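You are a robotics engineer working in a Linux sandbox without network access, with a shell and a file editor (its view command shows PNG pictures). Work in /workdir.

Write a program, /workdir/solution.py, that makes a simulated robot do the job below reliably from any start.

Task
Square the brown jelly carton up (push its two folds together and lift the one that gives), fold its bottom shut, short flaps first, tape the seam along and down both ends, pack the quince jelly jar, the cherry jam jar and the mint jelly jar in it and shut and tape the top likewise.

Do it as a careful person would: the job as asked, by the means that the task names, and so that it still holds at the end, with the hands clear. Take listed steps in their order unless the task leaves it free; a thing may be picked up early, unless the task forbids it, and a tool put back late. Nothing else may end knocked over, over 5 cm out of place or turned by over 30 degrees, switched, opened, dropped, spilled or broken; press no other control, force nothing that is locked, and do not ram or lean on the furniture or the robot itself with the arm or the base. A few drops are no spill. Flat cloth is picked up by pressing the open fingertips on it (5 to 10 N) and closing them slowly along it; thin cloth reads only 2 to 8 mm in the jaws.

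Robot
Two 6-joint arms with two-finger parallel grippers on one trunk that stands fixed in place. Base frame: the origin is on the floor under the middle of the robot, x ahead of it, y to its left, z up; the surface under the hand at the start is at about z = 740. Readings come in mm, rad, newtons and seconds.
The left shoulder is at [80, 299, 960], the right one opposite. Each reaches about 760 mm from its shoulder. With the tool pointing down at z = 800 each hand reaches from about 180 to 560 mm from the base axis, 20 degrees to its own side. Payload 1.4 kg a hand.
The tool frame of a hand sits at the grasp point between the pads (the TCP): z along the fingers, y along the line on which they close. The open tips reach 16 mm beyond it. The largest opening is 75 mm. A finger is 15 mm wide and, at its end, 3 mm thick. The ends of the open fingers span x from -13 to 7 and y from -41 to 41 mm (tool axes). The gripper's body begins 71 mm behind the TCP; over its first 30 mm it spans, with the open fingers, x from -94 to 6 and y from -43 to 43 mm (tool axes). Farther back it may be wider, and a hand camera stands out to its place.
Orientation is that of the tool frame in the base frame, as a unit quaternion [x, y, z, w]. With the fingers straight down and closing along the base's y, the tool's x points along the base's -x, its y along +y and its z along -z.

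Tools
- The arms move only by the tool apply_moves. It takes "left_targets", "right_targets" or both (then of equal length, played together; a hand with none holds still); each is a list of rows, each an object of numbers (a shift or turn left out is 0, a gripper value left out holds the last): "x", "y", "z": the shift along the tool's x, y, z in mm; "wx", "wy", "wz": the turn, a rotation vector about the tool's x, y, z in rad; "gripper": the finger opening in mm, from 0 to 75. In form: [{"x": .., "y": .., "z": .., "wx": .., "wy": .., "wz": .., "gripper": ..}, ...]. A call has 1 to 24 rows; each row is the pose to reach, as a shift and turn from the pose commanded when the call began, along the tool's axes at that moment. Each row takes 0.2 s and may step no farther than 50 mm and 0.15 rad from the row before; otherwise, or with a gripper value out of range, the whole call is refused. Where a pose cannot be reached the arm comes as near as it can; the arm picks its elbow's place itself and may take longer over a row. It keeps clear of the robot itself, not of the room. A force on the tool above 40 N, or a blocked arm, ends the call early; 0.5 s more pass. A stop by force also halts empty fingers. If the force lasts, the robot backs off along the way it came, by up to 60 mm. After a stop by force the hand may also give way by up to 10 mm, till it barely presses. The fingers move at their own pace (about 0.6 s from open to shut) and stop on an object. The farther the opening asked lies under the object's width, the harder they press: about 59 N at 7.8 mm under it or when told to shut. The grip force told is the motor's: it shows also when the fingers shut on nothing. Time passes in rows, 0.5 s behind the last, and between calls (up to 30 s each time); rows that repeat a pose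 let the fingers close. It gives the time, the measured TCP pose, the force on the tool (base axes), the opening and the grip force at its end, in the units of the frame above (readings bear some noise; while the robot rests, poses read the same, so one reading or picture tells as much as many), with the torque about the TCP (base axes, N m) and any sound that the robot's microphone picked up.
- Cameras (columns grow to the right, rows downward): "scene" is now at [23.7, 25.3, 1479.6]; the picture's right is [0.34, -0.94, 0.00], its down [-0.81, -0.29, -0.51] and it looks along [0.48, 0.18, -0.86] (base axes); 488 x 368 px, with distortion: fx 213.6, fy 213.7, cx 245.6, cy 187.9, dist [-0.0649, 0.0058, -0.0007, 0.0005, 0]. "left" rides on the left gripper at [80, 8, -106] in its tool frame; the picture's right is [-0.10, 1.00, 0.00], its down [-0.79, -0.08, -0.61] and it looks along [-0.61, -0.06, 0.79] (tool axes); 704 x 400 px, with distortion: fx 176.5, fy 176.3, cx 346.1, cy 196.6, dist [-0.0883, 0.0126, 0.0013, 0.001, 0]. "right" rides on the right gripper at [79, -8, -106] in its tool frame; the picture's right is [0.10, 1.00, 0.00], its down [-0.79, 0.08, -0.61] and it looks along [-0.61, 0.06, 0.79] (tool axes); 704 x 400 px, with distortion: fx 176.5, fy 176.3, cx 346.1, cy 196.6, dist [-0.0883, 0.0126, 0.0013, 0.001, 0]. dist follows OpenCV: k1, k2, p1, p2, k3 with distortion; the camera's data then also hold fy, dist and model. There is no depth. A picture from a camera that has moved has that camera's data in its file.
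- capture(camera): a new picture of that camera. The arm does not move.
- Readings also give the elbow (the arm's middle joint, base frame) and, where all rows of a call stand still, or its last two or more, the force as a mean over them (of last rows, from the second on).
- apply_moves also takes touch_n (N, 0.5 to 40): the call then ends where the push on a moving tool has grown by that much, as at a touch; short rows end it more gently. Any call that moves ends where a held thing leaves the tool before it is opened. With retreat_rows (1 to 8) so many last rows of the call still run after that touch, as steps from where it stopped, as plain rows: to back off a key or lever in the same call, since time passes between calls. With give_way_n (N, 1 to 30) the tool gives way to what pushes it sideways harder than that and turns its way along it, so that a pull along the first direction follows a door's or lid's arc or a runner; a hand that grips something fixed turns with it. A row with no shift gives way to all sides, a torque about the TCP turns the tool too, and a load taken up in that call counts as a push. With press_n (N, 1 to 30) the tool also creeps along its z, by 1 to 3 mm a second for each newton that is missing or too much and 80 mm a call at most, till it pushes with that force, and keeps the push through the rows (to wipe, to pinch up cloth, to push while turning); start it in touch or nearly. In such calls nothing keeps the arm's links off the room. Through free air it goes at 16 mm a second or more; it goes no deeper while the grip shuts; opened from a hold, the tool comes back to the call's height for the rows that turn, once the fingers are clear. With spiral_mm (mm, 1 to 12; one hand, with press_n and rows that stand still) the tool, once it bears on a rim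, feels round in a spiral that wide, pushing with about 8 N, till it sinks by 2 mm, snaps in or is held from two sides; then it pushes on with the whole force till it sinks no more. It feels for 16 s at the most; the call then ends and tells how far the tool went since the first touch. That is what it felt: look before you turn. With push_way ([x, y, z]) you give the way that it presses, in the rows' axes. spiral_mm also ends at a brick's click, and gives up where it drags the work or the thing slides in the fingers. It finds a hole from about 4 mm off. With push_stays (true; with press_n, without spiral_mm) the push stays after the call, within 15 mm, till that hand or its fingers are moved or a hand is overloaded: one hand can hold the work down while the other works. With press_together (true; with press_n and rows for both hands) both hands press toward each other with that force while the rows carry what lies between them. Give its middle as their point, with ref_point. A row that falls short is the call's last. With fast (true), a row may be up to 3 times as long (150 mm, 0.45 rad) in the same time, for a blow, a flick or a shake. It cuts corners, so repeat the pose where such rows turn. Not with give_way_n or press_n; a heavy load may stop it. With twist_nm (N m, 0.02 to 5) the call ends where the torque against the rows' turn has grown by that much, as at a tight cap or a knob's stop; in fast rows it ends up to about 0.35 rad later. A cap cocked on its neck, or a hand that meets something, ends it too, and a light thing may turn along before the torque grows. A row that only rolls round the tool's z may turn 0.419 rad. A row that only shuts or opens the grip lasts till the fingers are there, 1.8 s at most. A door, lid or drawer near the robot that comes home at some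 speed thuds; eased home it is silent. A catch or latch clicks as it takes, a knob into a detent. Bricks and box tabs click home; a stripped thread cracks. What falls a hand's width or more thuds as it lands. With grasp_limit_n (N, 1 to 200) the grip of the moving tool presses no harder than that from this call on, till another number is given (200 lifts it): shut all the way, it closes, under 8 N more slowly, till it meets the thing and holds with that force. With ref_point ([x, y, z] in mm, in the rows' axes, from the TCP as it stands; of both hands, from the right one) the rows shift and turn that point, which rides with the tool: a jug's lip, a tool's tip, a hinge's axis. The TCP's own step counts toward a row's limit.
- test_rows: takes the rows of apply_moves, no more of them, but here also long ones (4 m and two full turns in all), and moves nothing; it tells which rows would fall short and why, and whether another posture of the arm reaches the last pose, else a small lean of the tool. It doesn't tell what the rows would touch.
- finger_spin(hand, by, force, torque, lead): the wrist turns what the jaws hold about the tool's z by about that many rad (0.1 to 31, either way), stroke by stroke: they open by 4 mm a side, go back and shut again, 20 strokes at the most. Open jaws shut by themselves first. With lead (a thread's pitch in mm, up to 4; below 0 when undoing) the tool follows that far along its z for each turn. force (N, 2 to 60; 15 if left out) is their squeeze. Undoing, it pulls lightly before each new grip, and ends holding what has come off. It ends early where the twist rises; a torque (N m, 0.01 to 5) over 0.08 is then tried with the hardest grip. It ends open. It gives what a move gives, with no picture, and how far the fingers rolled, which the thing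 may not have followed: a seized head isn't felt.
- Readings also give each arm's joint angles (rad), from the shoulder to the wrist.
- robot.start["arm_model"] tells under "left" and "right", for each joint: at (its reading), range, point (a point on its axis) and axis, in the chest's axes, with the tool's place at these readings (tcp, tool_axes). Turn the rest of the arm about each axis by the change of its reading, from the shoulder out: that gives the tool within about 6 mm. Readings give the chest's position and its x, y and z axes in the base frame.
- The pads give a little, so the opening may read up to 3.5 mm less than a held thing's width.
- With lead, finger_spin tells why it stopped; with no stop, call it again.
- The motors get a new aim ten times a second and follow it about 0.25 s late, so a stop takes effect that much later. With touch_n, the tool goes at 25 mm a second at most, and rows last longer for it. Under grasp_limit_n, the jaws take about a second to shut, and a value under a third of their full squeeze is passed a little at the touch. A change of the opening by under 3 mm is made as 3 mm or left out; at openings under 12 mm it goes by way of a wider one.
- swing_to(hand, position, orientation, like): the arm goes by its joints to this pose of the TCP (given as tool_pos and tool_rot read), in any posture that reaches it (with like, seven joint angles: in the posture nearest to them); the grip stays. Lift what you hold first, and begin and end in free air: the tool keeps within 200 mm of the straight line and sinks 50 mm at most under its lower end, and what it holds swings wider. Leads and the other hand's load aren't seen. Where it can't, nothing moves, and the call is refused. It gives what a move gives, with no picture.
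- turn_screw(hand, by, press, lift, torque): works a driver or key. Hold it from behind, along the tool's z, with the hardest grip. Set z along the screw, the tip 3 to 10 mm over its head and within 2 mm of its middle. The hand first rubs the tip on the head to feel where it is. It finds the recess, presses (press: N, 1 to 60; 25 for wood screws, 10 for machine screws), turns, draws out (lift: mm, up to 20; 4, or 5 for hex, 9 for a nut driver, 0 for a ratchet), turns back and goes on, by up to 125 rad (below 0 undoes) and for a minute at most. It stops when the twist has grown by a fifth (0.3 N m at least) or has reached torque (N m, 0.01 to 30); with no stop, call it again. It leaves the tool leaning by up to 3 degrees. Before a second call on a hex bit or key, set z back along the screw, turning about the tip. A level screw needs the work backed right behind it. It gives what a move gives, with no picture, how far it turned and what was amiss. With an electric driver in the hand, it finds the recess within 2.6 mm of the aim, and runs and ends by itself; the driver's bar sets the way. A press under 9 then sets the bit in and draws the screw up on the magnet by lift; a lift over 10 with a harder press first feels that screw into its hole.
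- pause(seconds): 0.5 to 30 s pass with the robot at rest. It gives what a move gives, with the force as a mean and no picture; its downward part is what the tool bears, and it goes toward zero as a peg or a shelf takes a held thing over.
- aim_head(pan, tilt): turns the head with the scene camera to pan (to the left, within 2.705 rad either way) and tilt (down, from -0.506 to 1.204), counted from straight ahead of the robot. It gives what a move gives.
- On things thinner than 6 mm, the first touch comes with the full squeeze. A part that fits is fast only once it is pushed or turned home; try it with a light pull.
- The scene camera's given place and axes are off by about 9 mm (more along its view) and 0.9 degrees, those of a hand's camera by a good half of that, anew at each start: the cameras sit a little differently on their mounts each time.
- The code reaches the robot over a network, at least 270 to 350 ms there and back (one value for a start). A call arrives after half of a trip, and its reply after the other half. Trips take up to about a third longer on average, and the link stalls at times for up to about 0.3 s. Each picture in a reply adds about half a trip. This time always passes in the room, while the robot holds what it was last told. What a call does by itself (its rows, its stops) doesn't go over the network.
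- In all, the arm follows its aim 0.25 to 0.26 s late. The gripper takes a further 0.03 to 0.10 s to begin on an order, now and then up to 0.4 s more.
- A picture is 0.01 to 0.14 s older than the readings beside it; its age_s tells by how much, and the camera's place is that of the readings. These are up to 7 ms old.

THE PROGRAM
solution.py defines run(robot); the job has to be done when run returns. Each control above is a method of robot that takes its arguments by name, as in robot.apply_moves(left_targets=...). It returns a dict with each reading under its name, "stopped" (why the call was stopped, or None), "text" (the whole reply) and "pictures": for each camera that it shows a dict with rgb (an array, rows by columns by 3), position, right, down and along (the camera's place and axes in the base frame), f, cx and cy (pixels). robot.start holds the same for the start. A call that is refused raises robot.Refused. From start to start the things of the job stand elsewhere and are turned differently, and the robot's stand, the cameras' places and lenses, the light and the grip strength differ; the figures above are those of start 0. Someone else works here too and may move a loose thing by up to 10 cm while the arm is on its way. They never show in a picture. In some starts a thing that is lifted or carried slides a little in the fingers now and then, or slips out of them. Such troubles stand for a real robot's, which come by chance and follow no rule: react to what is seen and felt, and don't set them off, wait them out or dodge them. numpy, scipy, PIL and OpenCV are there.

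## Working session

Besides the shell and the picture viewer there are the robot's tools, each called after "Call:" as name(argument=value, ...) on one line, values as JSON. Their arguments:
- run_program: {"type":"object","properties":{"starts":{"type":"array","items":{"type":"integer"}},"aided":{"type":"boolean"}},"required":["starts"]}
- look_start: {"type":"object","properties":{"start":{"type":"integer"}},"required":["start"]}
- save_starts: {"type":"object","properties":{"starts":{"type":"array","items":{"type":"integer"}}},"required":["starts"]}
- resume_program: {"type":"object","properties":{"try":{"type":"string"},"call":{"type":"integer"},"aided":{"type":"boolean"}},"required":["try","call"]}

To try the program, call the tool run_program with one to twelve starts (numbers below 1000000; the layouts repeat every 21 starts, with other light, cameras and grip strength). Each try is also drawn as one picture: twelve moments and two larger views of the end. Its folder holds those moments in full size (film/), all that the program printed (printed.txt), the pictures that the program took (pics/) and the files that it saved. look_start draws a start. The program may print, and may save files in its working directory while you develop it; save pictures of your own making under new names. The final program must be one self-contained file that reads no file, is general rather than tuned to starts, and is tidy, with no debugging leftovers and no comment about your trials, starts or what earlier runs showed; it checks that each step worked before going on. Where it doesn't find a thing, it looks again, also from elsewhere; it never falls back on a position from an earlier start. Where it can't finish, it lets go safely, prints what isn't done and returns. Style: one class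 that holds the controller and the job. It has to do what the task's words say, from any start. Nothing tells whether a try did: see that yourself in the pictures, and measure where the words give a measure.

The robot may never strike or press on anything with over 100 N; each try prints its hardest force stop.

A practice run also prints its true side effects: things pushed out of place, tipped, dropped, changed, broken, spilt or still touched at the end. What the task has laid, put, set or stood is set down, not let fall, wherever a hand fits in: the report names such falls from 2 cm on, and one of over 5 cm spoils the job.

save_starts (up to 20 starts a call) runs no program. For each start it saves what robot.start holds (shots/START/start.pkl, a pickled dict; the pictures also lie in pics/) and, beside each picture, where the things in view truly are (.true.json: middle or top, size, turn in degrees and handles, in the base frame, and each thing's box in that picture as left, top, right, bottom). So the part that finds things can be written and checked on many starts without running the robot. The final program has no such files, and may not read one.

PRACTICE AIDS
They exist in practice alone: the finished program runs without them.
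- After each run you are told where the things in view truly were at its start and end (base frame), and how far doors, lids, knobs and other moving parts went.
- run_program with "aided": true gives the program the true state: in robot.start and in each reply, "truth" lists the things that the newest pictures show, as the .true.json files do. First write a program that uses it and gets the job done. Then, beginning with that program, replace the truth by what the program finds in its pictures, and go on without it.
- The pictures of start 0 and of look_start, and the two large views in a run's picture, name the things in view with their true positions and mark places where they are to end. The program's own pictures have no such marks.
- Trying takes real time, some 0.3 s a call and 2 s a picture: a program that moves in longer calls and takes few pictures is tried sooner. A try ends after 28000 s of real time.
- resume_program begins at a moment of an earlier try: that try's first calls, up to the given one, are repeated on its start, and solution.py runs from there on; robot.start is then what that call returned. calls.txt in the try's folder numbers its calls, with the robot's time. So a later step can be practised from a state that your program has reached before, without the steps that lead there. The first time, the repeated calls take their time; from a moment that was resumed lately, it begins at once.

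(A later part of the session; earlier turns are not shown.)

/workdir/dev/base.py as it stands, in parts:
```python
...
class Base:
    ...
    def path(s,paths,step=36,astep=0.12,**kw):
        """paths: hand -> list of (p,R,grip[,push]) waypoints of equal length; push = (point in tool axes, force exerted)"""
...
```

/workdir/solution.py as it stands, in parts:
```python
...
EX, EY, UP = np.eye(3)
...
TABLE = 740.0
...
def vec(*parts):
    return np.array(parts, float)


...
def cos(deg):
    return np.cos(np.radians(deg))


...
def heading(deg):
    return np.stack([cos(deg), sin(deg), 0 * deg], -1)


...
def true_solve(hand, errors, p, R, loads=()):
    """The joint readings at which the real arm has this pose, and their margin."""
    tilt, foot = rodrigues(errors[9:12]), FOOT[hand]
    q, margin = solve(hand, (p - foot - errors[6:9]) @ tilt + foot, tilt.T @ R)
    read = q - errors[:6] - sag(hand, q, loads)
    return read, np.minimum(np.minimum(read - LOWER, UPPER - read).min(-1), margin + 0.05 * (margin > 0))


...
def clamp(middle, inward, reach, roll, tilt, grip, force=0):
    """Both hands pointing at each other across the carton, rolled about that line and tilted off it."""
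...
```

View /workdir/tmp/m_a.png

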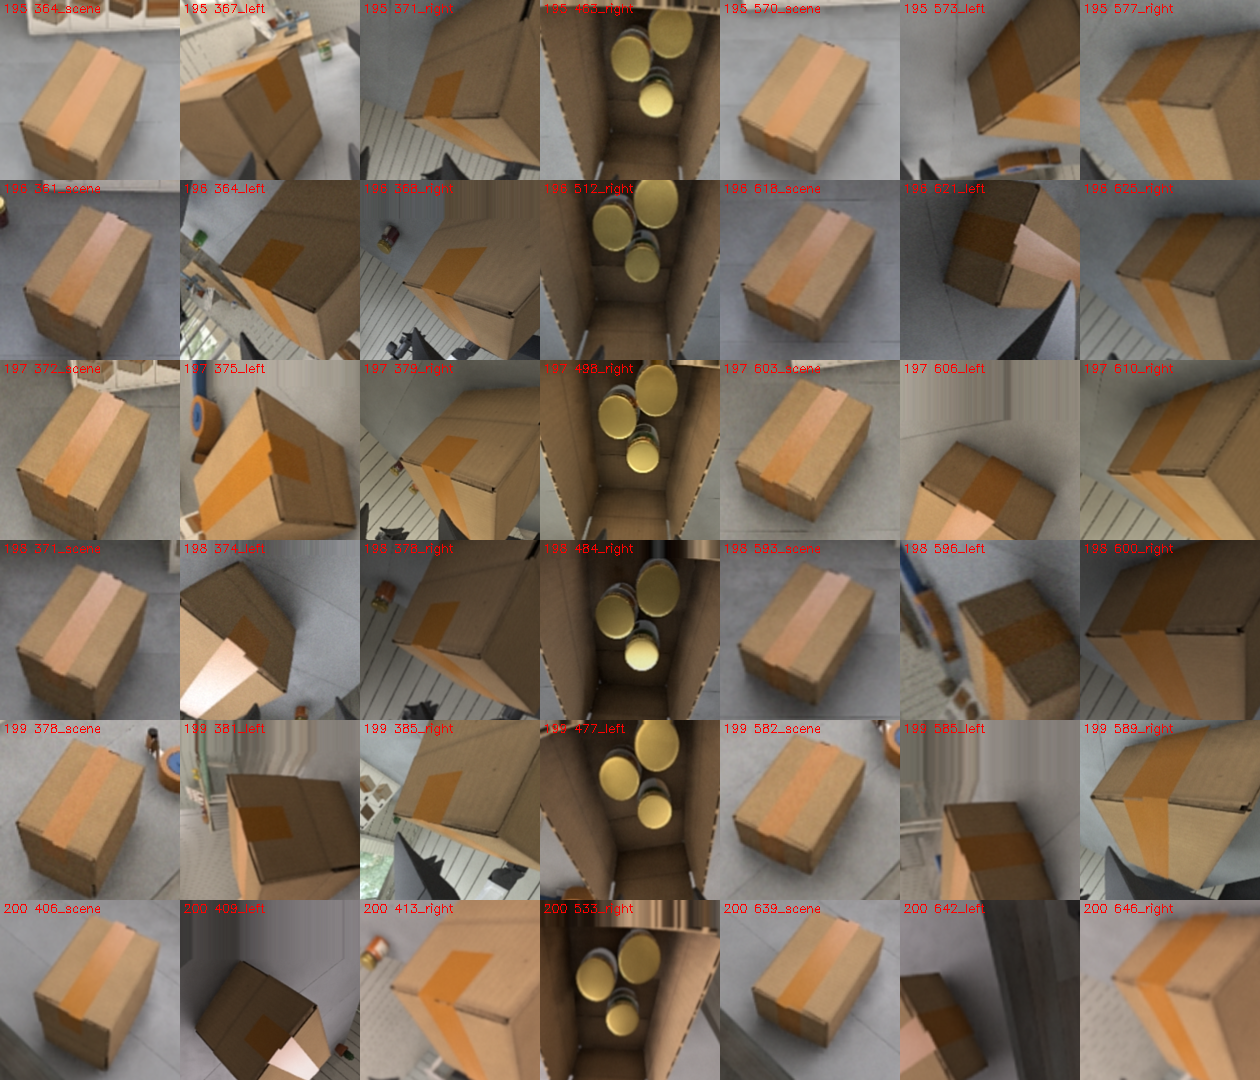

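View /workdir/tmp/m_b.png

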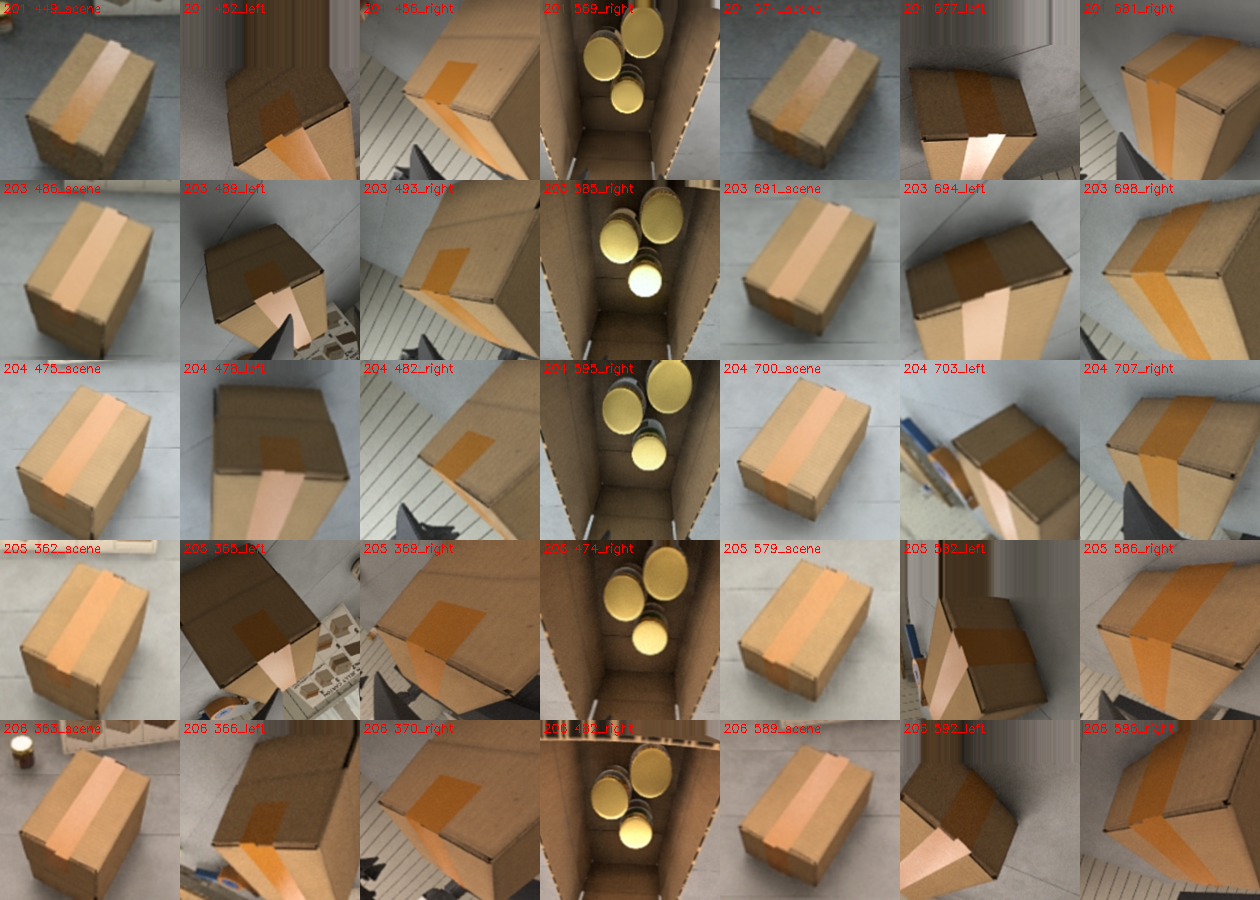

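```bash
cd /workdir && ls runs/100_start202 runs/100_start202/film; cat runs/100_start202/printed.txt; tail -25 runs/100_start202/calls.txt | cut -c1-220; sed -n 285,375p src/e_steps.py; for d in runs/100_start*; do echo $d: $(cat $d/printed.txt | tr '\n' ' ' | cut -c1-200); done
```

```text
runs/100_start202:
calls.txt
film
film.png
pics
printed.txt
solution.py

runs/100_start202/film:
00_0s.png
01_48s.png
02_89s.png
03_145s.png
04_210s.png
05_282s.png
06_380s.png
07_438s.png
08_498s.png
09_558s.png
10_614s.png
11_656s.png
Not done: turn it bottom up (a pose is out of reach); fold the bottom's short flaps; shut and tape the bottom; turn the carton upright; pack the quince jar; pack the cherry jar; pack the mint jar; fold the top's short flaps; shut and tape the top
313 609.0 s apply_moves
314 613.9 s apply_moves
315 614.2 s capture
316 616.3 s pause
317 617.3 s apply_moves
318 620.1 s apply_moves
319 624.7 s apply_moves
320 629.6 s apply_moves
321 629.9 s capture
322 633.3 s apply_moves
323 634.6 s pause
324 635.0 s capture
325 635.6 s capture
326 637.7 s apply_moves
327 638.7 s apply_moves
328 640.6 s apply_moves
329 642.3 s apply_moves
330 643.8 s apply_moves
331 646.1 s apply_moves
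332 647.5 s apply_moves
333 649.3 s apply_moves
334 650.7 s apply_moves
335 652.1 s apply_moves
336 654.7 s apply_moves
337 655.2 s capture
        popped = self.carton[WALL_ANGLE] < AJAR
        if popped:
            self.slide()
            self.pop_open()
        (left, right, u, camera), start = self.lower_folds(), self.carton[WALL_ANGLE]
        if popped:
            self.move(*[{'left': stop(2, 0), 'right': fork(start, 3, 3, out)} for out in (12, 6, 0, 0)])
        else:
            self.approach({'left': stop(25, 35), 'right': fork(start, out=55)})
            self.move({'left': stop(14, 0), 'right': fork(start, out=20)},
                      {'left': stop(4, 0), 'right': fork(start)}, step=10)
        self.follow('right', *[fork(a, np.interp(a, [35, 70], [1, 4]), np.interp(a, [35, 80], [1, 3]))
                               for a in np.arange(106, start, -8)[::-1]])
        self.follow('left', stop(105, 25), stop(200, 70, 35))
        self.follow('right', *[fork(a, np.interp(a, [114, 140], [3.5, 2.5]), np.interp(a, [114, 140], [3.5, 6]))
                               for a in np.linspace(114, 142, 6)], step=15)
        self.wait(4 + 4 * self.tries)
        self.follow('right', *[fork(a, 2, (a - 90) / 20) for a in (130, 120, 110, 100, 90)], fork(88), fork(86, out=50))
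        self.guesses += [('lying', sheared(self.carton, angle)) for angle in (60, 75)]
        self.expect('lying', sheared(self.carton, 86))
        self.park()
        self.locate()
        if self.carton[WALL_ANGLE] < SQUARE:
            raise RuntimeError('the carton springs back')

    # ------------------------------------------------------------ turning and moving the carton

    def tip_over(self, inward, reach, grip, roll, start, top, end):
        """Takes the carton between the open hands and turns its top away from the robot by a quarter."""
        squeeze = min(10 + 2 * self.tries, 16)

        def hold(at, share=0, gap=0, force=squeeze, line=-EY):
            angle = roll + 90 * share
            tilt = min(18, np.degrees(np.arcsin(min(1, 0.225 / abs(cos(angle))))))
            return clamp(at, line, reach + gap, angle, tilt + gap / 3, grip, force)

        self.approach(hold(start + 15 * UP, 0, 28, 0, inward))
        self.move(*[hold(start, 0, gap, force, inward) for gap, force in ((22, 0), (0, 0), (0, squeeze))], step=10)
        above = vec(start[0], end[1], top)
        self.move(hold(start + 10 * UP, line=inward), hold(above),
                  *[hold(above + share * (level(end, top) - above), share) for share in np.linspace(0, 1, 16)[1:]],
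                  hold(end + 15 * UP, 1), step=15)
        self.move(hold(end - 2 * UP, 1), step=4)
        self.move(hold(end, 1, 0, 0), hold(end, 1, 8, 0), hold(end, 0.85, 26, 0), step=10)

    def stand_up(self):
        """Stands the square carton on its top flaps, bottom up."""
        self.take_stock()
        if self.stance == 'lying':
            middle, d, _ = self.carton_frame()
            end = self.site + vec(390, 0, 866)
            self.tip_over(d, 114, 60, -55, middle, 905, end)
            self.expect('stilted', np.r_[end[:2], 90, 90, np.zeros(8)])
            self.park()
            self.locate()
        if self.stance != 'stilted':
            raise RuntimeError('the carton has not turned')

    def drag(self, x, y, yaw, tolerance=14):
        """Pinches a long flap's edge and draws the standing carton to a place."""
        def pinch(state, side, place, slope, way_round):
            inward, angle = -side * heading(state[2] + 90), state[9 - side]
            hinge = carton_middle(self.stance, state) + LONG_HINGE * UP - HALF_WIDTH * inward
            opening = np.interp(angle, [30, 50], [45, 24])      # one jaw has to pass between half shut flaps
            return Way(hinged(hinge + place * heading(state[2]), inward, angle, FLAP - 23, -3.5)[0],
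                       turn(cross(UP, inward), angle) @ leaning(way_round * heading(state[2]), slope), opening)

        for extra in (0, 0.4, 0.8, 1.2):
            self.park()
            self.locate()
            change = np.r_[self.site[:2] + (x, y) - self.carton[:2], yaw - self.carton[2], np.zeros(9)]
            if max(norm(change[:2]), 2.8 * abs(change[2])) < tolerance + self.tries:
                return
            stroke, plans = change + np.clip(extra * change, -FLAP_GIVE, FLAP_GIVE), []
            sides = [side for side in (1, -1) if self.carton[9 - side] < 65]
            for hand, *grip in product(HANDS, sides, (-60, 0, 60), (-15, 0, 15, 30), (1, -1)):
                ways = [pinch(state, *grip) for state in self.carton + np.linspace(0, 1, 7)[:, None] * stroke]
                plans.append((hand, abs(grip[1]) / 20, [backed(ways[0], 0, 62), *ways, backed(ways[-1], 0, 62)]))
            hand, ways = self.best(plans)
            self.approach({hand: ways[0]})
            self.follow(hand, ways[1])
            self.follow(hand, *[ways[1]._replace(grip=0)] * 2, grasp_limit_n=30)
            self.expect(self.stance, self.carton + change)
            self.follow(hand, *[backed(way, 3)._replace(grip=0) for way in ways[1:-1]], ways[-2]._replace(grip=0),
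                        step=18, swing=0.08)
            self.follow(hand, ways[-2], ways[-2], ways[-1], grasp_limit_n=200)
        raise RuntimeError('the carton does not follow to its place')

    def turn_upright(self):
        """Turns the carton in two quarter turns onto its taped bottom."""
        self.take_stock()
runs/100_start195:
runs/100_start196:
runs/100_start197:
runs/100_start198:
runs/100_start199:
runs/100_start200:
runs/100_start201:
runs/100_start202: Not done: turn it bottom up (a pose is out of reach); fold the bottom's short flaps; shut and tape the bottom; turn the carton upright; pack the quince jar; pack the cherry jar; pack the mint jar; fol
runs/100_start203:
runs/100_start204:
runs/100_start205:
runs/100_start206:
```

View /workdir/runs/100_start202/film.png

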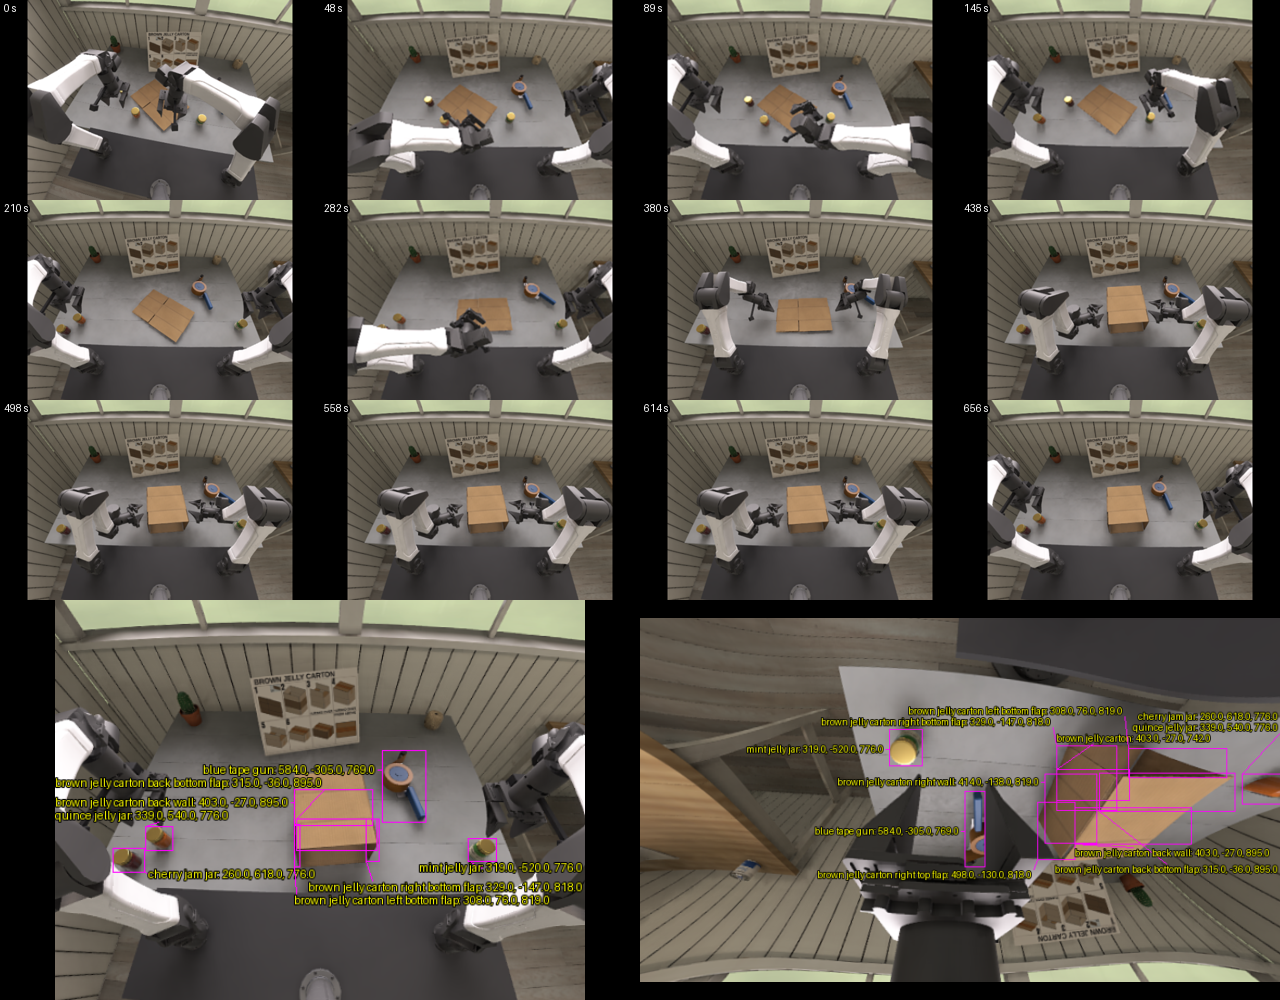

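```bash
cd /workdir && grep -n "out of reach" -B22 -A12 src/d_job.py | sed -n 1,170p; sed -n 1,60p src/e_steps.py; grep -n "def slide" -A55 src/e_steps.py
```

```text
110-        lag = torques(hand, q, [*self.loads(hand), *forces]) / STIFFNESS
111-        return np.clip(q - lag + self.bias[hand], LOWER + 0.01, UPPER - 0.01)
112-
113-    def play(self, tracks, **options):
114-        """Runs through each hand's list of joint commands and openings."""
115-        rows, last = {hand: [] for hand in tracks}, dict(self.command)
116-        for points in zip(*tracks.values()):
117-            count = max(row_count(hand, last[hand], q) for hand, (q, _) in zip(tracks, points))
118-            for hand, (q, grip) in zip(tracks, points):
119-                rows[hand] += [(angles, grip) for angles in np.linspace(last[hand], q, count + 1)[1:]]
120-                last[hand] = q
121-        for first in range(0, max(map(len, rows.values())), 20):
122-            targets = {}
123-            for hand in rows:
124-                p0, R0 = chain(hand, self.command[hand])[:2]
125-                targets[hand + '_targets'] = listed = []
126-                for self.command[hand], grip in rows[hand][first:first + 20]:
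127-                    p, R = chain(hand, self.command[hand])[:2]
128-                    row = dict(zip(('x', 'y', 'z', 'wx', 'wy', 'wz'), np.r_[(p - p0) @ R0, rotvec(R0.T @ R)].tolist()))
129-                    listed.append(row if grip is None else dict(row, gripper=float(grip)))
130-            self.reading, self.pictures = self.robot.apply_moves(**targets, **options), {}
131-            self.heard += self.reading.get('heard') or ''
132:            if self.reading['stopped'] or 'out of reach' in self.reading['text']:
133-                self.rest(HANDS if self.reading['stopped'] else rows)
134:                raise RuntimeError(self.reading['stopped'] or 'a pose was out of reach')
135-
136-    def move(self, *stages, step=36, swing=0.12, **options):
137-        """Moves in straight lines through stages, each of which gives a way for the same hands."""
138-        tracks, last = {hand: [] for hand in stages[0]}, self.goal
139-        for stage in stages:
140-            count = max(max(norm(way.p - last[hand].p) / step, angle_between(way.R, last[hand].R) / swing,
141-                            (norm(way.force) - norm(last[hand].force)) / 2.5, 1) for hand, way in stage.items())
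142-            for share, hand in product(np.linspace(0, 1, int(np.ceil(count)) + 1)[1:], stage):
143-                p, R, forces = between(last[hand], stage[hand], share)
144-                q, margin = self.solve(hand, p, R, forces)
145-                if margin < -0.1:
146:                    raise RuntimeError('a pose is out of reach')
147-                tracks[hand].append((self.aim(hand, q, forces), stage[hand].grip))
148-            last = stage
149-        self.goal.update(last)
150-        self.play(tracks, **options)
151-
152-    def follow(self, hand, *ways, **options):
153-        self.move(*[{hand: way} for way in ways], **options)
154-
155-    def wait(self, seconds):
156-        self.reading = self.robot.pause(seconds=seconds)
157-
158-    def settle(self, hand):
--
222-        nodes = np.r_[ends, nodes[2:][usable[2:]]]
223-        lengths, checked = norm((nodes[:, None] - nodes) * LEVERS) + 60, set()
224-        for _ in range(1500):
225-            before, path = dijkstra(lengths, indices=0, return_predecessors=True)[1], [1]
226-            while path[0] > 0:
227-                path.insert(0, before[path[0]])
228-            if path[0] < 0:
229-                break
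230-            for a, b in set(zip(path, path[1:])) - checked:
231-                if not free(np.linspace(nodes[a], nodes[b], int(lengths[a, b] / 20))).all():
232-                    lengths[a, b] = lengths[b, a] = np.inf
233-                    break
234-                checked.add((a, b))
235-            else:
236-                return nodes[path[1:]]
237-        raise RuntimeError('there is no free path')
238-
239-    def travel(self, hand, way):
240-        """Goes through free air to a way."""
241-        start = self.solve(hand, *self.goal[hand][:2])[0]
242-        end, margin = self.solve(hand, way.p, way.R)
243-        if margin < -0.1:
244:            raise RuntimeError('a pose is out of reach')
245-        nodes = self.route(hand, start, end, max(self.opening(hand), way.grip or 0))
246-        self.goal[hand], self.bias[hand] = way, np.zeros(6)
247-        self.play({hand: [(self.aim(hand, q), way.grip) for q in nodes]})
248-
249-    def renew(self, hand):
250-        """Gives the robot the commanded pose anew, if a stop has left it uncertain."""
251-        if not self.in_step[hand]:
252-            p, R = chain(hand, self.command[hand])[:2]
253-            self.reading = self.robot.swing_to(hand=hand, position=p.tolist(),
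254-                                               orientation=Rotation.from_matrix(R).as_quat().tolist(),
255-                                               like=list(self.reading[hand + '_joint angles']))
256-            self.in_step[hand] = True

    # ------------------------------------------------------------ jars

    def grasp(self, hand, at, slope, height, skip=None):
        """The best way to grip a jar standing there with the fingers leaning so, and the room that it leaves."""
        outward, turns = bearing(at - FOOT[hand]), np.arange(-100, 101, 20)
        ways = [Way(level(at, height), leaning(heading(outward + by), slope), 75) for by in turns]
        rooms = self.room(hand, [[way, backed(way, 35), *run_up(way)] for way in ways], skip)
        k = np.argmax(np.minimum(rooms, 22) - np.abs(turns) / 10)
        return ways[k], rooms[k]

    def packing_grasp(self, name, at):
        """The hand, the way and the room for gripping a jar by its lid, as the carton is narrow."""
        options = [(hand, *self.grasp(hand, at, -SLOTS[name][2], JAR_TOP - 4, name)) for hand in HANDS]
        return max(options, key=lambda option: option[2])

    def take_jar(self, hand, name, way):
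        """Picks a jar up, after looking at it again from just short of the grip if the hand doesn't hide it."""
        at, upright = self.jars[name], way.R[2, 2] < -0.95
        self.handled.add(name)
        self.travel(hand, run_up(way)[0])
        if upright:
            self.follow(hand, run_up(way)[1], step=15)
        for view in map(self.look, (hand, 'scene') if way.R[2, 2] < -0.8 else ('scene',)):
            near = [jar for jar in find_jars(view, at, 130) if ball_distance(self.things(name), jar.at) > 0]
            shifts = [jar.at - at for jar in near if norm(jar.at - at) < 25]
            if shifts and view.name == hand:
                at = at + (shifts[0] if way.R[2, 2] < -0.9 else (shifts[0] @ way.R[:, 1]) * way.R[:, 1])
            if shifts:
                break
        else:
            if upright or in_sight(view, at) or not self.tries and any(jar.score > 0.8 for jar in near):
                raise RuntimeError('the jar is not where it was')
        self.pick(hand, way._replace(p=level(at, way.p[2])), 35, 52, jar_balls(at), JAR_WEIGHT, at - 38 * UP)

    def put_jar(self, hand, name, way):
        del self.jars[name]
        try:
            self.put(hand, way)
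        finally:
            self.jars[name] = level(way.p, JAR_TOP)
        self.park()

    def free_spots(self, name, costs):
        """The cells of the map where a jar has room, the cheapest first."""
        taken = ball_distance(self.things(name), GRID + 30 * UP) < 62
        taken |= (panel_distance(self.panels(), GRID + 30 * UP) < 60) | (self.free < 50)
        costs = np.where(taken, np.inf, costs + 150 * self.hidden + 0.1 * norm(GRID - self.jars[name]))[::2, ::2]
        return GRID[::2, ::2].reshape(-1, 3)[np.argsort(costs, None)[:np.isfinite(costs).sum()]]

    def shift_jar(self, name, costs):
        """Carries a jar to the cheapest free cell of the map that a hand can take it to."""
        grips = [(hand, slope, TABLE + 45 + slope / 5) for slope in (0, 20, 35, 48, 58) for hand in HANDS]
        grips = [(grip, way) for grip in grips
                 for way, room in [self.grasp(grip[0], self.jars[name], *grip[1:], name)] if room > 8]
        for spot, ((hand, slope, height), way) in product(self.free_spots(name, costs), grips):
            if abs(norm((spot - FOOT[hand])[:2]) - 330 - 4.5 * slope) < 150 and SIDE[hand] * spot[1] > -200:
                end, room = self.grasp(hand, spot, slope, height, name)
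                if room > 12 and (self.on_map(REACH, spot) > 470 or self.packing_grasp(name, spot)[2] > 20):
                    self.take_jar(hand, name, way)
180:    def slide(self):
181-        """Slides the flat carton to its place under the fingertips: one hand shifts it, both hands turn it."""
182-        for _ in range(7):
183-            self.take_stock()
184-            change = self.next_slide(self.carton)
185-            if not change.any():
186-                return
187-            states = sheared(self.carton, FLAT) + np.linspace(0, 1, 7)[:, None] * change
188-            above = 45 + 150 * sin(self.carton[WALL_ANGLE])
189-
190-            def stroke(place, R, opening, force):
191-                ways = [fingertip(level(state, TABLE + 9) + turn(UP, state[2]) @ place, R, opening, -force * UP)
192-                        for state in states]
193-                return [backed(ways[0], above), *ways, backed(ways[-1], above)]
194-
195-            if change[2]:
196-                place = vec(135 * sin(states[3, 2]), 105 * cos(states[3, 2]), 0)
197-                choices = [[(hand, 2 * slope, stroke(SIDE[hand] * place, leaning(EX, slope), 0, 7))
198-                            for slope in (11, 22, 33)] for hand in HANDS]
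199-            else:
200-                holds = product(HANDS, (-100, 0, 100), heading(np.arange(0, 360, 30)), (0, 15, 30))
201-                choices = [[(hand, abs(place) / 20 + slope / 5, stroke(place * EX, leaning(toward, slope), 75, 12))
202-                            for hand, place, toward, slope in holds]]
203-            paths = {hand: ways[1:-1] for hand, ways in map(self.best, choices)}
204-            first = {hand: ways[0] for hand, ways in paths.items()}
205-            self.approach(raised(first, above))
206-            self.move(raised(first, 12), step=15)
207-            self.move(raised(first, 0), first, step=4)
208-            self.expect('lying', self.carton + change)
209-            self.move(*[{hand: dragging(*ways[k:k + 2]) for hand, ways in paths.items()} for k in range(6)], step=12)
210-            last = {hand: ways[-1] for hand, ways in paths.items()}
211-            self.move(last, raised(last, 0), raised(last, above))
212-        raise RuntimeError('the flat carton does not slide to its place')
213-
214-    def best(self, plans, skip='carton'):
215-        """Of plans, each a hand, a cost and ways, the cheapest that leaves enough room; new tries are less choosy."""
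216-        rated = []
217-        for hand in {plan[0] for plan in plans}:
218-            own = [plan for plan in plans if plan[0] == hand]
219-            rooms = self.room(hand, [ways for _, _, ways in own], skip)
220-            rated += [(min(room, 40) - cost - 1e3 * (room < 0) + self.random.uniform(0, 3 * self.tries), hand, ways)
221-                      for room, (_, cost, ways) in zip(rooms, own) if room > -4 - self.tries]
222-        if not rated:
223-            raise RuntimeError('no hand reaches there')
224-        return max(rated, key=lambda plan: plan[0])[1:]
225-
226-    def approach(self, ways):
227-        """Brings the hands to their first ways, and looks whether the carton is still there."""
228-        for hand, way in ways.items():
229-            self.travel(hand, way)
230-        self.confirm()
231-
232-    def lower_folds(self):
233-        """The edges of the wall that the carton lies on, the direction from left to right, and the cameras' side."""
234-        u = heading(self.carton[2])
235-        middle = carton_middle('lying', sheared(self.carton, 0)) - 75 * u
```

```bash
cd /workdir && grep -n "self.site" src/*.py; grep -n "def solve" -A16 src/d_job.py; grep -n "def clamp" -A16 src/c_ways.py; sed -n 372,400p src/e_steps.py; sed -n 1,60p t/dryall.py; grep -n "def next_slide" -A22 src/e_steps.py; grep -n "def between" -A12 src/c_ways.py src/d_job.py src/a_geometry.py
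```

```text
src/d_job.py:77:        self.site = self.free = self.hidden = self.gun = self.gun_home = self.gun_stand = self.gun_room = None
src/d_job.py:489:        self.site = shifts[np.argmin(3 * overhang + norm(shifts))]
src/e_steps.py:86:        x, y, _ = np.moveaxis(points - self.site, -1, 0)
src/e_steps.py:169:        return np.r_[self.site[:2] + (420, -22), -90, FLAT, np.zeros(8)]
src/e_steps.py:335:            end = self.site + vec(390, 0, 866)
src/e_steps.py:355:            change = np.r_[self.site[:2] + (x, y) - self.carton[:2], yaw - self.carton[2], np.zeros(9)]
src/e_steps.py:385:            end = self.site + vec(420, 0, 853)
src/e_steps.py:391:            end = self.site + vec(345, 0, 806)
99:    def solve(self, hand, p, R, forces=()):
100-        return true_solve(hand, self.errors(hand), p, R, [*self.loads(hand), *forces])
101-
102-    def rest(self, hands=HANDS):
103-        """Takes the measured poses for the commanded ones, as the robot does when it stops."""
104-        for hand in hands:
105-            self.command[hand], self.bias[hand], self.in_step[hand] = self.joints(hand), np.zeros(6), False
106-            self.goal[hand] = Way(*true_chain(hand, self.errors(hand), self.joints(hand), self.loads(hand))[:2])
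107-
108-    def aim(self, hand, q, forces=()):
109-        """The command under which the soft joints come to these angles."""
110-        lag = torques(hand, q, [*self.loads(hand), *forces]) / STIFFNESS
111-        return np.clip(q - lag + self.bias[hand], LOWER + 0.01, UPPER - 0.01)
112-
113-    def play(self, tracks, **options):
114-        """Runs through each hand's list of joint commands and openings."""
115-        rows, last = {hand: [] for hand in tracks}, dict(self.command)
52:def clamp(middle, inward, reach, roll, tilt, grip, force=0):
53-    """Both hands pointing at each other across the carton, rolled about that line and tilted off it."""
54-    down, ways = turn(inward, -roll) @ -UP, {}
55-    for hand in HANDS:
56-        push = SIDE[hand] * inward
57-        z = push * cos(tilt) + down * sin(tilt)
58-        ways[hand] = fingertip(middle - reach * push, frame(z, cross(z, down)), grip, force * push)
59-    return ways
60-
61-
62-def hinged(hinge, inward, angle, radius, out=0):
63-    """A fingertip's place on the outside of a flap, the direction up the flap, and that out of it."""
64-    along, outward = UP * cos(angle) + inward * sin(angle), UP * sin(angle) - inward * cos(angle)
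65-    return hinge + radius * along + (3.5 + out) * outward, along, outward
66-
67-
68-def gun_grip(place, slope, camera_ahead):

    def turn_upright(self):
        """Turns the carton in two quarter turns onto its taped bottom."""
        self.take_stock()
        if self.stance == 'stilted':
            if abs(self.carton[2] - 180) > 6:
                middle = carton_middle(self.stance, self.carton)
                self.approach(clamp(middle + 20 * UP, -EY, 150, 0, 27, 75))
                self.move(*[clamp(middle, -EY, reach, 0, 27, 75, force)
                            for reach, force in ((132, 0), (82, 0), (82, 3), (82, 3), (82, 0), (110, 0))], step=10)
                self.expect('stilted', np.r_[self.carton[:2], 180, self.carton[3:]])
                self.locate()
            middle, _, i = self.carton_frame()
            end = self.site + vec(420, 0, 853)
            self.tip_over(i, 80, 40, -50, middle, 925, end)
            self.expect('on end', np.r_[end[:2], -90, 90, np.zeros(4), np.full(4, 90)])
            self.locate()
        if self.stance == 'on end':
            middle, d, i = self.carton_frame()
            end = self.site + vec(345, 0, 806)
            self.tip_over(d, 80, 40, -42, middle - 14 * i, 885, end)
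            self.expect('upright', np.r_[end[:2], 180, 90, np.full(4, 90), np.zeros(4)])
            self.park()
            self.locate()
        if self.stance != 'upright':
            raise RuntimeError('the carton has not turned')

    # ------------------------------------------------------------ flaps

import sys; ks=[int(a) for a in sys.argv[1:]]
__name__='x'; exec(open('/workdir/t/dry.py').read())
QUIET=True
import io
for k in ks:
    T={}
    for cam in ('scene','left','right'):
        for t in json.load(open('/workdir/shots/%d/pics/000_%s.true.json'%(k,cam)))['things']: T[t['name']]=t
    t=T['brown jelly carton inside']; flat=np.r_[(np.array(t['top'])+turn(UP,t['yaw'])@[75,44,0])[:2],t['yaw']]
    jars={n:[T[x]['centre'][:2] for x in T if x.startswith(n)] for n in SLOTS}
    g=T.get('blue tape gun') or dict(centre={1:(589,-556),3:(539,-606),9:(539,-706),8:(539,-506)}.get(k,(539,-306-100*(k%5))),yaw=10)
    if not g or not all(jars.values()): print(k,'missing',jars,g); continue
    jars={n:v[0] for n,v in jars.items()}
    print('#### %d'%k,flat,jars,g['centre'],g['yaw'])
    LOGF=io.StringIO()
    J=dry(k,flat,jars,(*g['centre'][:2],g['yaw']))
    open('/workdir/tmp/dry%d.txt'%k,'w').write(LOGF.getvalue())
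    print('\n'.join(l[:200] for l in LOGF.getvalue().split('\n') if 'TROUBLE' in l or 'LIMIT' in l or 'release' in l and 'width 52' in l and float(l.split()[5].strip('[]'))<800) if 0 else '\n'.join(l[:200] for l in LOGF.getvalue().split('\n') if 'TROUBLE' in l or 'LIMIT' in l), 'time',round(J.reading['clock']),flush=True)
171:    def next_slide(self, state):
172-        """The next change that takes the flat carton toward its place: first shifts, then turns."""
173-        miss = self.flat_site() - sheared(state, FLAT)
174-        miss[2], miss[3:] = wrap(miss[2]), 0
175-        if norm(miss[:2]) < 18 and abs(miss[2]) < 5:
176-            return 0 * miss
177-        miss[2] = np.clip(miss[2], -70, 70) if norm(miss[:2]) < 70 else 0
178-        return miss
179-
180-    def slide(self):
181-        """Slides the flat carton to its place under the fingertips: one hand shifts it, both hands turn it."""
182-        for _ in range(7):
183-            self.take_stock()
184-            change = self.next_slide(self.carton)
185-            if not change.any():
186-                return
187-            states = sheared(self.carton, FLAT) + np.linspace(0, 1, 7)[:, None] * change
188-            above = 45 + 150 * sin(self.carton[WALL_ANGLE])
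189-
190-            def stroke(place, R, opening, force):
191-                ways = [fingertip(level(state, TABLE + 9) + turn(UP, state[2]) @ place, R, opening, -force * UP)
192-                        for state in states]
193-                return [backed(ways[0], above), *ways, backed(ways[-1], above)]
src/c_ways.py:38:def between(start, end, share):
src/c_ways.py-39-    """The pose and the forces on the hand part of the way from one way to another."""
src/c_ways.py-40-    R = start.R @ rodrigues(share * rotvec(start.R.T @ end.R))
src/c_ways.py-41-    forces = [(start.point, (share - 1) * start.force), (end.point, -share * end.force)]
src/c_ways.py-42-    return start.p + share * (end.p - start.p), R, forces
src/c_ways.py-43-
src/c_ways.py-44-
src/c_ways.py-45-def row_count(hand, start, end):
src/c_ways.py-46-    """How many rows a straight move of the joints needs."""
src/c_ways.py-47-    p, R = chain(hand, np.linspace(start, end, 13))[:2]
src/c_ways.py-48-    shift, swing = norm(np.diff(p, axis=0)).max(), angle_between(R[1:], R[:-1]).max()
src/c_ways.py-49-    return max(1, int(np.ceil(12 * max(shift / 45, swing / 0.135))))
src/c_ways.py-50-
```

```bash
cd /workdir && sed -n 478,492p src/d_job.py; grep -n "def true_solve" -A26 src/a_geometry.py; grep -n "def errors" -A8 src/d_job.py; grep -n "^def solve\|^def inverse\|^def joint_angles" -A34 src/a_geometry.py; grep -n "LOWER\b.*=\|UPPER\b.*=" src/a_geometry.py; grep -n "def carton_middle" -A10 src/*.py; grep -n "def carton_frame" -A8 src/*.py; sed -n 215,312p runs/100_start202/calls.txt | awk '{printf "%s:%s:%s ", $1,$2,substr($4,1,3)}'; ls t | tr '\n' ' '; cat build.sh
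```

```text
        wide = cv2.morphologyEx(surely, cv2.MORPH_OPEN, np.ones((5, 5), np.uint8))
        labels = cv2.connectedComponents(wide | covered)[1]
        table = (surely > 0) & (labels == self.on_map(labels, level(self.carton, TABLE)))
        if table.sum() < 1000:
            raise RuntimeError('the table is not to be seen')
        self.table, self.air = depth_map(convex(table)), depth_map(convex(table | NEAR))
        self.find_jars()
        covered |= ball_distance(self.things(), GRID + 25 * UP) < 60
        self.free = depth_map(convex(table) & (bare | covered))
        shifts = plan_view(NONE, 20, 10, 0).reshape(-1, 3)
        overhang = np.maximum(30 - self.on_map(self.table, shifts[:, None] + FOOTPRINT), 0).sum(1)
        self.site = shifts[np.argmin(3 * overhang + norm(shifts))]
        self.floor, self.gun_home = TABLE, self.gun

    def find_jars(self):
185:def true_solve(hand, errors, p, R, loads=()):
186-    """The joint readings at which the real arm has this pose, and their margin."""
187-    tilt, foot = rodrigues(errors[9:12]), FOOT[hand]
188-    q, margin = solve(hand, (p - foot - errors[6:9]) @ tilt + foot, tilt.T @ R)
189-    read = q - errors[:6] - sag(hand, q, loads)
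190-    return read, np.minimum(np.minimum(read - LOWER, UPPER - read).min(-1), margin + 0.05 * (margin > 0))
191-
192-
193-def arm_balls(links, opening, held=()):
194-    """Centres and radii of balls that cover the hand, what it holds and the arm."""
195-    p, R, points, _ = links
196-    gap = opening / 2
197-    local = [(-3, s * gap, 7, 10) for s in (1, -1)] + [(-13, s * gap, -16, 20) for s in (1, -1)]
198-    local += [(-28, s * gap * 0.6, -44, 34) for s in (1, -1)] + [(-12, s * (gap * 0.8 + 6), -62, 22) for s in (1, -1)]
199-    local += [(-44, 0, -88, 60), (-44, 0, -130, 45), (40, 0, -104, 16), (80, 0, -106, 24), *held]
200-    local = np.array(local, float)
201-    joints = [(4, 4, 0, 50), (3, 3, 0, 55), (2, 3, 0.66, 50), (2, 3, 0.33, 55), (2, 2, 0, 65), (1, 2, 0.66, 50),
202-              (1, 2, 0.33, 50), (1, 1, 0, 60)]
203-    limbs = np.stack([(1 - k) * points[..., a, :] + k * points[..., b, :] for a, b, k, _ in joints], -2)
204-    centres = np.concatenate([p[..., None, :] + carried(R[..., None, :, :], local[:, :3]), limbs], -2)
205-    return centres, np.r_[local[:, 3], [joint[3] for joint in joints]]
206-
207-
208-# ---------------------------------------------------------------- the carton
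209-
210-HALF_LENGTH, HALF_WIDTH = 111.5, 76.5       # to the walls' middles
211-LONG_HINGE, SHORT_HINGE, FLAP = 50.5, 46.75, 76.0
89:    def errors(self, hand):
90-        return self.estimate[PARTS[hand]]
91-
92-    def loads(self, hand):
93-        return self.held[hand].loads if self.held[hand] else []
94-
95-    def balls(self, hand, q, opening):
96-        held = self.held[hand].balls if self.held[hand] else ()
97-        return arm_balls(true_chain(hand, self.errors(hand), q, self.loads(hand)), opening, held)
142:def solve(hand, p, R):
143-    """Joint angles for a TCP pose, and their least margin to a limit (negative when out of reach)."""
144-    s, x, z = SIDE[hand], R[..., 0], R[..., 2]
145-    wrist = p - 166.2 * z - 44.2 * x - FOOT[hand] - 60.1 * UP
146-    out = heading(bearing(wrist))
147-    across = cross(UP, out)
148-    pitch = np.arctan2(dot(z, out), z[..., 2]) % (2 * np.pi)
149-    a, b = dot(wrist, out) - 20 - WRIST * np.sin(pitch), wrist[..., 2] - WRIST * np.cos(pitch)
150-    bend = np.arccos(np.clip((a * a + b * b - UPPER_ARM ** 2 - FOREARM ** 2) / (2 * UPPER_ARM * FOREARM), -1, 1))
151-    lift = np.arctan2(a, b) - np.arctan2(FOREARM * np.sin(bend), UPPER_ARM + FOREARM * np.cos(bend))
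152-    x0 = np.cos(pitch)[..., None] * out - np.sin(pitch)[..., None] * UP
153-    q = np.stack([-s * np.radians(bearing(wrist)), lift, bend + CRANK, pitch - lift - bend - CRANK,
154-                  np.pi / 2 + s * np.arcsin(np.clip(dot(z, across), -1, 1)),
155-                  -s * np.arctan2(dot(x, cross(z, x0)), dot(x, x0))], -1)
156-    stretch = (UPPER_ARM + FOREARM - np.hypot(a, b)) / 100
157-    return q, np.minimum(np.minimum(q - LOWER, UPPER - q).min(-1), stretch)
158-
159-
160-def torques(hand, q, loads, own_weight=False):
161-    """Joint torques of forces on the hand, given as (point in tool axes, force)."""
162-    p, R, points, axes = chain(hand, q)
163-    pulls = [(6, p + carried(R, point), force) for point, force in loads]
164-    if own_weight:
165-        middles = [(points[..., k, :] + points[..., k + 1, :]) / 2 for k in range(1, 5)]
166-        middles.append(points[..., 5, :] + 70 * R[..., 2])
167-        pulls += [(k + 2, at, -9.81 * mass * UP) for k, (at, mass) in enumerate(zip(middles, LINK_MASS))]
168-    return sum((np.arange(6) < n) * dot(axes, cross(at[..., None, :] - points, force[..., None, :]))
169-               for n, at, force in pulls) / 1000
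170-
171-
172-def sag(hand, q, loads):
173-    torque = torques(hand, q, loads, own_weight=True)
174-    return GIVE * torque + PLAY * np.tanh(torque / 0.05)
175-
176-
105:LOWER = vec(-2.583, -1.536, 0.035, -1.536, 0.035, -2.059)
106:UPPER = vec(3.019, 2.059, 3.054, 1.536, 3.107, 2.059)
src/a_geometry.py:220:def carton_middle(stance, state):
src/a_geometry.py-221-    return level(state, STANCES[stance][1] or TABLE + 3.8 + 75 * sin(state[WALL_ANGLE]))
src/a_geometry.py-222-
src/a_geometry.py-223-
src/a_geometry.py-224-def carton_panels(stance, state):
src/a_geometry.py-225-    """Four walls, four lower and four upper flaps, each as a corner and two edges of its middle surface."""
src/a_geometry.py-226-    slant = vec(cos(state[WALL_ANGLE]), 0, sin(state[WALL_ANGLE]))
src/a_geometry.py-227-    edges = np.array([220 * EX, 150 * slant, -220 * EX, -150 * slant])
src/a_geometry.py-228-    corners = np.cumsum(edges, 0) - edges - 110 * EX - 75 * slant
src/a_geometry.py-229-    run, hinge = unit(edges), np.tile([LONG_HINGE, SHORT_HINGE], 2)[:, None] * EY
src/a_geometry.py-230-    inward = cross(run, EY)
src/d_job.py:382:    def carton_frame(self):
src/d_job.py-383-        """The carton's middle, and the level directions along and across it."""
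src/d_job.py-384-        return carton_middle(self.stance, self.carton), heading(self.carton[2]), heading(self.carton[2] + 90)
src/d_job.py-385-
src/d_job.py-386-    def expect(self, stance, state):
src/d_job.py-387-        """Believes the carton to be in a new state. The old one stays a guess until it has been seen."""
src/d_job.py-388-        self.guesses.append((self.stance, self.carton))
src/d_job.py-389-        self.stance, self.estimate[CARTON] = stance, state
src/d_job.py-390-
215:387.8:app 216:389.0:app 217:390.0:app 218:391.0:app 219:392.2:app 220:393.2:app 221:394.3:app 222:396.2:app 223:401.0:app 224:403.2:app 225:403.6:cap 226:405.7:app 227:407.1:app 228:409.4:app 229:411.7:app 230:416.5:pau 231:418.9:app 232:420.8:app 233:423.5:app 234:423.8:cap 235:425.6:pau 236:425.9:cap 237:427.5:pau 238:427.9:cap 239:432.8:app 240:438.0:app 241:438.3:cap 242:440.4:pau 243:441.4:app 244:444.2:app 245:448.8:app 246:453.7:app 247:454.0:cap 248:455.9:pau 249:456.2:cap 250:457.8:pau 251:458.1:cap 252:463.2:app 253:468.1:app 254:468.4:cap 255:470.5:pau 256:471.5:app 257:474.1:app 258:478.8:app 259:483.6:app 260:484.0:cap 261:485.6:pau 262:486.0:cap 263:487.6:pau 264:488.0:cap 265:493.1:app 266:497.9:app 267:498.2:cap 268:500.3:pau 269:501.5:app 270:504.1:app 271:508.8:app 272:513.6:app 273:514.0:cap 274:515.7:pau 275:516.0:cap 276:517.6:pau 277:517.9:cap 278:523.0:app 279:527.8:app 280:528.1:cap 281:530.2:pau 282:531.3:app 283:534.0:app 284:538.6:app 285:543.5:app 286:543.8:cap 287:545.6:pau 288:546.0:cap 289:547.5:pau 290:547.9:cap 291:553.0:app 292:557.8:app 293:558.2:cap 294:560.2:pau 295:561.3:app 296:564.0:app 297:568.6:app 298:573.5:app 299:573.9:cap 300:579.1:app 301:584.0:app 302:584.4:cap 303:586.5:pau 304:587.6:app 305:590.2:app 306:594.9:app 307:599.7:app 308:600.1:cap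 309:601.8:pau 310:602.1:cap 311:603.7:pau 312:604.0:cap b1.py b2.py ba.py ba2.py ba3.py ba4.py ba5.py c.py c1.py cal.py dry.py dry2.py dry3.py dry4.py dryall.py e1.py e2.py e3.py ed.py f14.py g1.py g2.py g3.py j1.py j2.py j5.py j6.py k1.py k2.py l1.py legs.py lib.py m1.py m2.py new.py o1.py p1.py p2.py p3.py p4.py pop.py pop.sh q1.py q2.py q3.py roll.py roll2.py s1.py s2.py s3.py s4.py s5.py st.py sum.sh t1.py t10.py t2.py t3.py t4.py t5.py t6.py t7.py t8.py t9.py tip.py tip2.py tp.py tq.py tr.py tr2.py tr3.py v2.py y1.py y2.py y3.py y4.py y5.py z.py #!/bin/bash
# build.sh final | build.sh dev "LAST=5; RESUME=('063_start6',3); VERBOSE=(6,)"
cd /workdir; cat src/a_geometry.py src/b_vision.py src/c_ways.py src/d_job.py src/e_steps.py > solution.py
if [ "$1" = dev ]; then cat dev/hook.py >> solution.py; echo "LAST=99; RESUME=None; VERBOSE=(); $2" >> solution.py; fi
python3 -m py_compile solution.py; wc -l solution.py
```

```bash
cd /workdir && cat > t/r1.py <<'E'
import sys; sys.path.insert(0,'/workdir')
from solution import *
np.set_printoptions(precision=2,suppress=True,linewidth=200)
def hold(at,inward,roll=-55,reach=114,gap=0,force=0,share=0):
    angle=roll+90*share
    tilt=min(18,np.degrees(np.arcsin(min(1,0.225/abs(cos(angle))))))
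    return clamp(at,inward,reach+gap,angle,tilt+gap/3,60,force)
E0=np.zeros(12)
def marg(ways):
    out={}
    for h,w in ways.items():
        q,m=true_solve(h,E0,w.p,w.R,[(w.point,-w.force)])
        out[h]=(round(float(m),2),q)
    return out
for yaw in (-96,-90,-87,-84,-80):
  for xy in ((403,-27),(420,-22)):
    mid=vec(*xy,TABLE+3.8+75); d=heading(yaw)
    print(yaw,xy,[ (h[0],v[0]) for g,f,z in ((28,0,15),(22,0,0),(0,0,0),(0,12,0)) for h,v in marg(hold(mid+z*UP,d,gap=g,force=f)).items()])
mid=vec(403,-27,TABLE+78.8)
print(marg(hold(mid,heading(-84))))
for roll in (-55,-50,-45,-40,-35):
    print(roll,[(h[0],v[0]) for h,v in marg(hold(mid,heading(-84),roll)).items()])
for yaw in (-84,-87,-90):
    print('line',yaw,[(h[0],v[0]) for h,v in marg(hold(mid,heading(yaw))).items()])
E
python3 t/r1.py; grep -n "def recover" -A32 src/*.py | cut -d- -f3- | head -60; grep -n "def attempt" -A28 src/*.py | cut -d- -f3-
```

```text
-96 (403, -27) [('l', 0.44), ('r', 0.18), ('l', 0.43), ('r', 0.12), ('l', 0.32), ('r', 0.03), ('l', 0.31), ('r', 0.03)]
-96 (420, -22) [('l', 0.44), ('r', 0.25), ('l', 0.41), ('r', 0.17), ('l', 0.3), ('r', 0.09), ('l', 0.29), ('r', 0.09)]
-90 (403, -27) [('l', 0.29), ('r', 0.32), ('l', 0.19), ('r', 0.34), ('l', 0.11), ('r', 0.27), ('l', 0.11), ('r', 0.27)]
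-90 (420, -22) [('l', 0.37), ('r', 0.39), ('l', 0.28), ('r', 0.39), ('l', 0.2), ('r', 0.29), ('l', 0.2), ('r', 0.28)]
-87 (403, -27) [('l', 0.17), ('r', 0.32), ('l', 0.06), ('r', 0.32), ('l', -0.01), ('r', 0.22), ('l', -0.01), ('r', 0.22)]
-87 (420, -22) [('l', 0.25), ('r', 0.36), ('l', 0.15), ('r', 0.34), ('l', 0.08), ('r', 0.24), ('l', 0.07), ('r', 0.23)]
-84 (403, -27) [('l', 0.06), ('r', 0.19), ('l', -0.05), ('r', 0.18), ('l', -0.12), ('r', 0.14), ('l', -0.12), ('r', 0.14)]
-84 (420, -22) [('l', 0.14), ('r', 0.23), ('l', 0.04), ('r', 0.23), ('l', -0.03), ('r', 0.19), ('l', -0.04), ('r', 0.19)]
-80 (403, -27) [('l', -0.08), ('r', -0.02), ('l', -0.19), ('r', -0.05), ('l', -0.25), ('r', -0.21), ('l', -0.26), ('r', -0.21)]
-80 (420, -22) [('l', 0.01), ('r', 0.04), ('l', -0.1), ('r', 0.01), ('l', -0.16), ('r', -0.12), ('l', -0.17), ('r', -0.12)]
{'left': (-0.12, array([ 0.26,  0.78,  2.73, -1.66,  0.65, -1.22])), 'right': (0.14, array([-0.03,  0.61,  2.46, -0.56,  0.22, -1.92]))}
-55 [('l', -0.12), ('r', 0.14)]
-50 [('l', -0.0), ('r', 0.12)]
-45 [('l', 0.12), ('r', 0.11)]
-40 [('l', 0.22), ('r', 0.06)]
-35 [('l', 0.31), ('r', 0.0)]
line -84 [('l', -0.12), ('r', 0.14)]
line -87 [('l', -0.01), ('r', 0.22)]
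line -90 [('l', 0.11), ('r', 0.27)]
src/e_steps.py:776:    def attempt(self, step, *arguments):
        """Tries a step a few times, and tells what went wrong last if it never works."""
        for self.tries in range(TRIES):
            trouble = failure(step, *arguments)
            if not trouble or all(failure(self.withdraw) for _ in range(TRIES)):
                break
        return trouble

    def work(self):
        """Does the steps in their order; after one that fails for good, only those that tidy up."""
        undone, steps = [], self.steps()
        for words, *step in steps:
            if undone and (words, *step) not in steps[-2:]:
                undone.append(words)
            elif trouble := self.attempt(*step):
                undone.append(f'{words} ({trouble})')
        if undone:
            print('Not done:', '; '.join(undone))


def run(robot):
    CartonPacker(robot).work()
```

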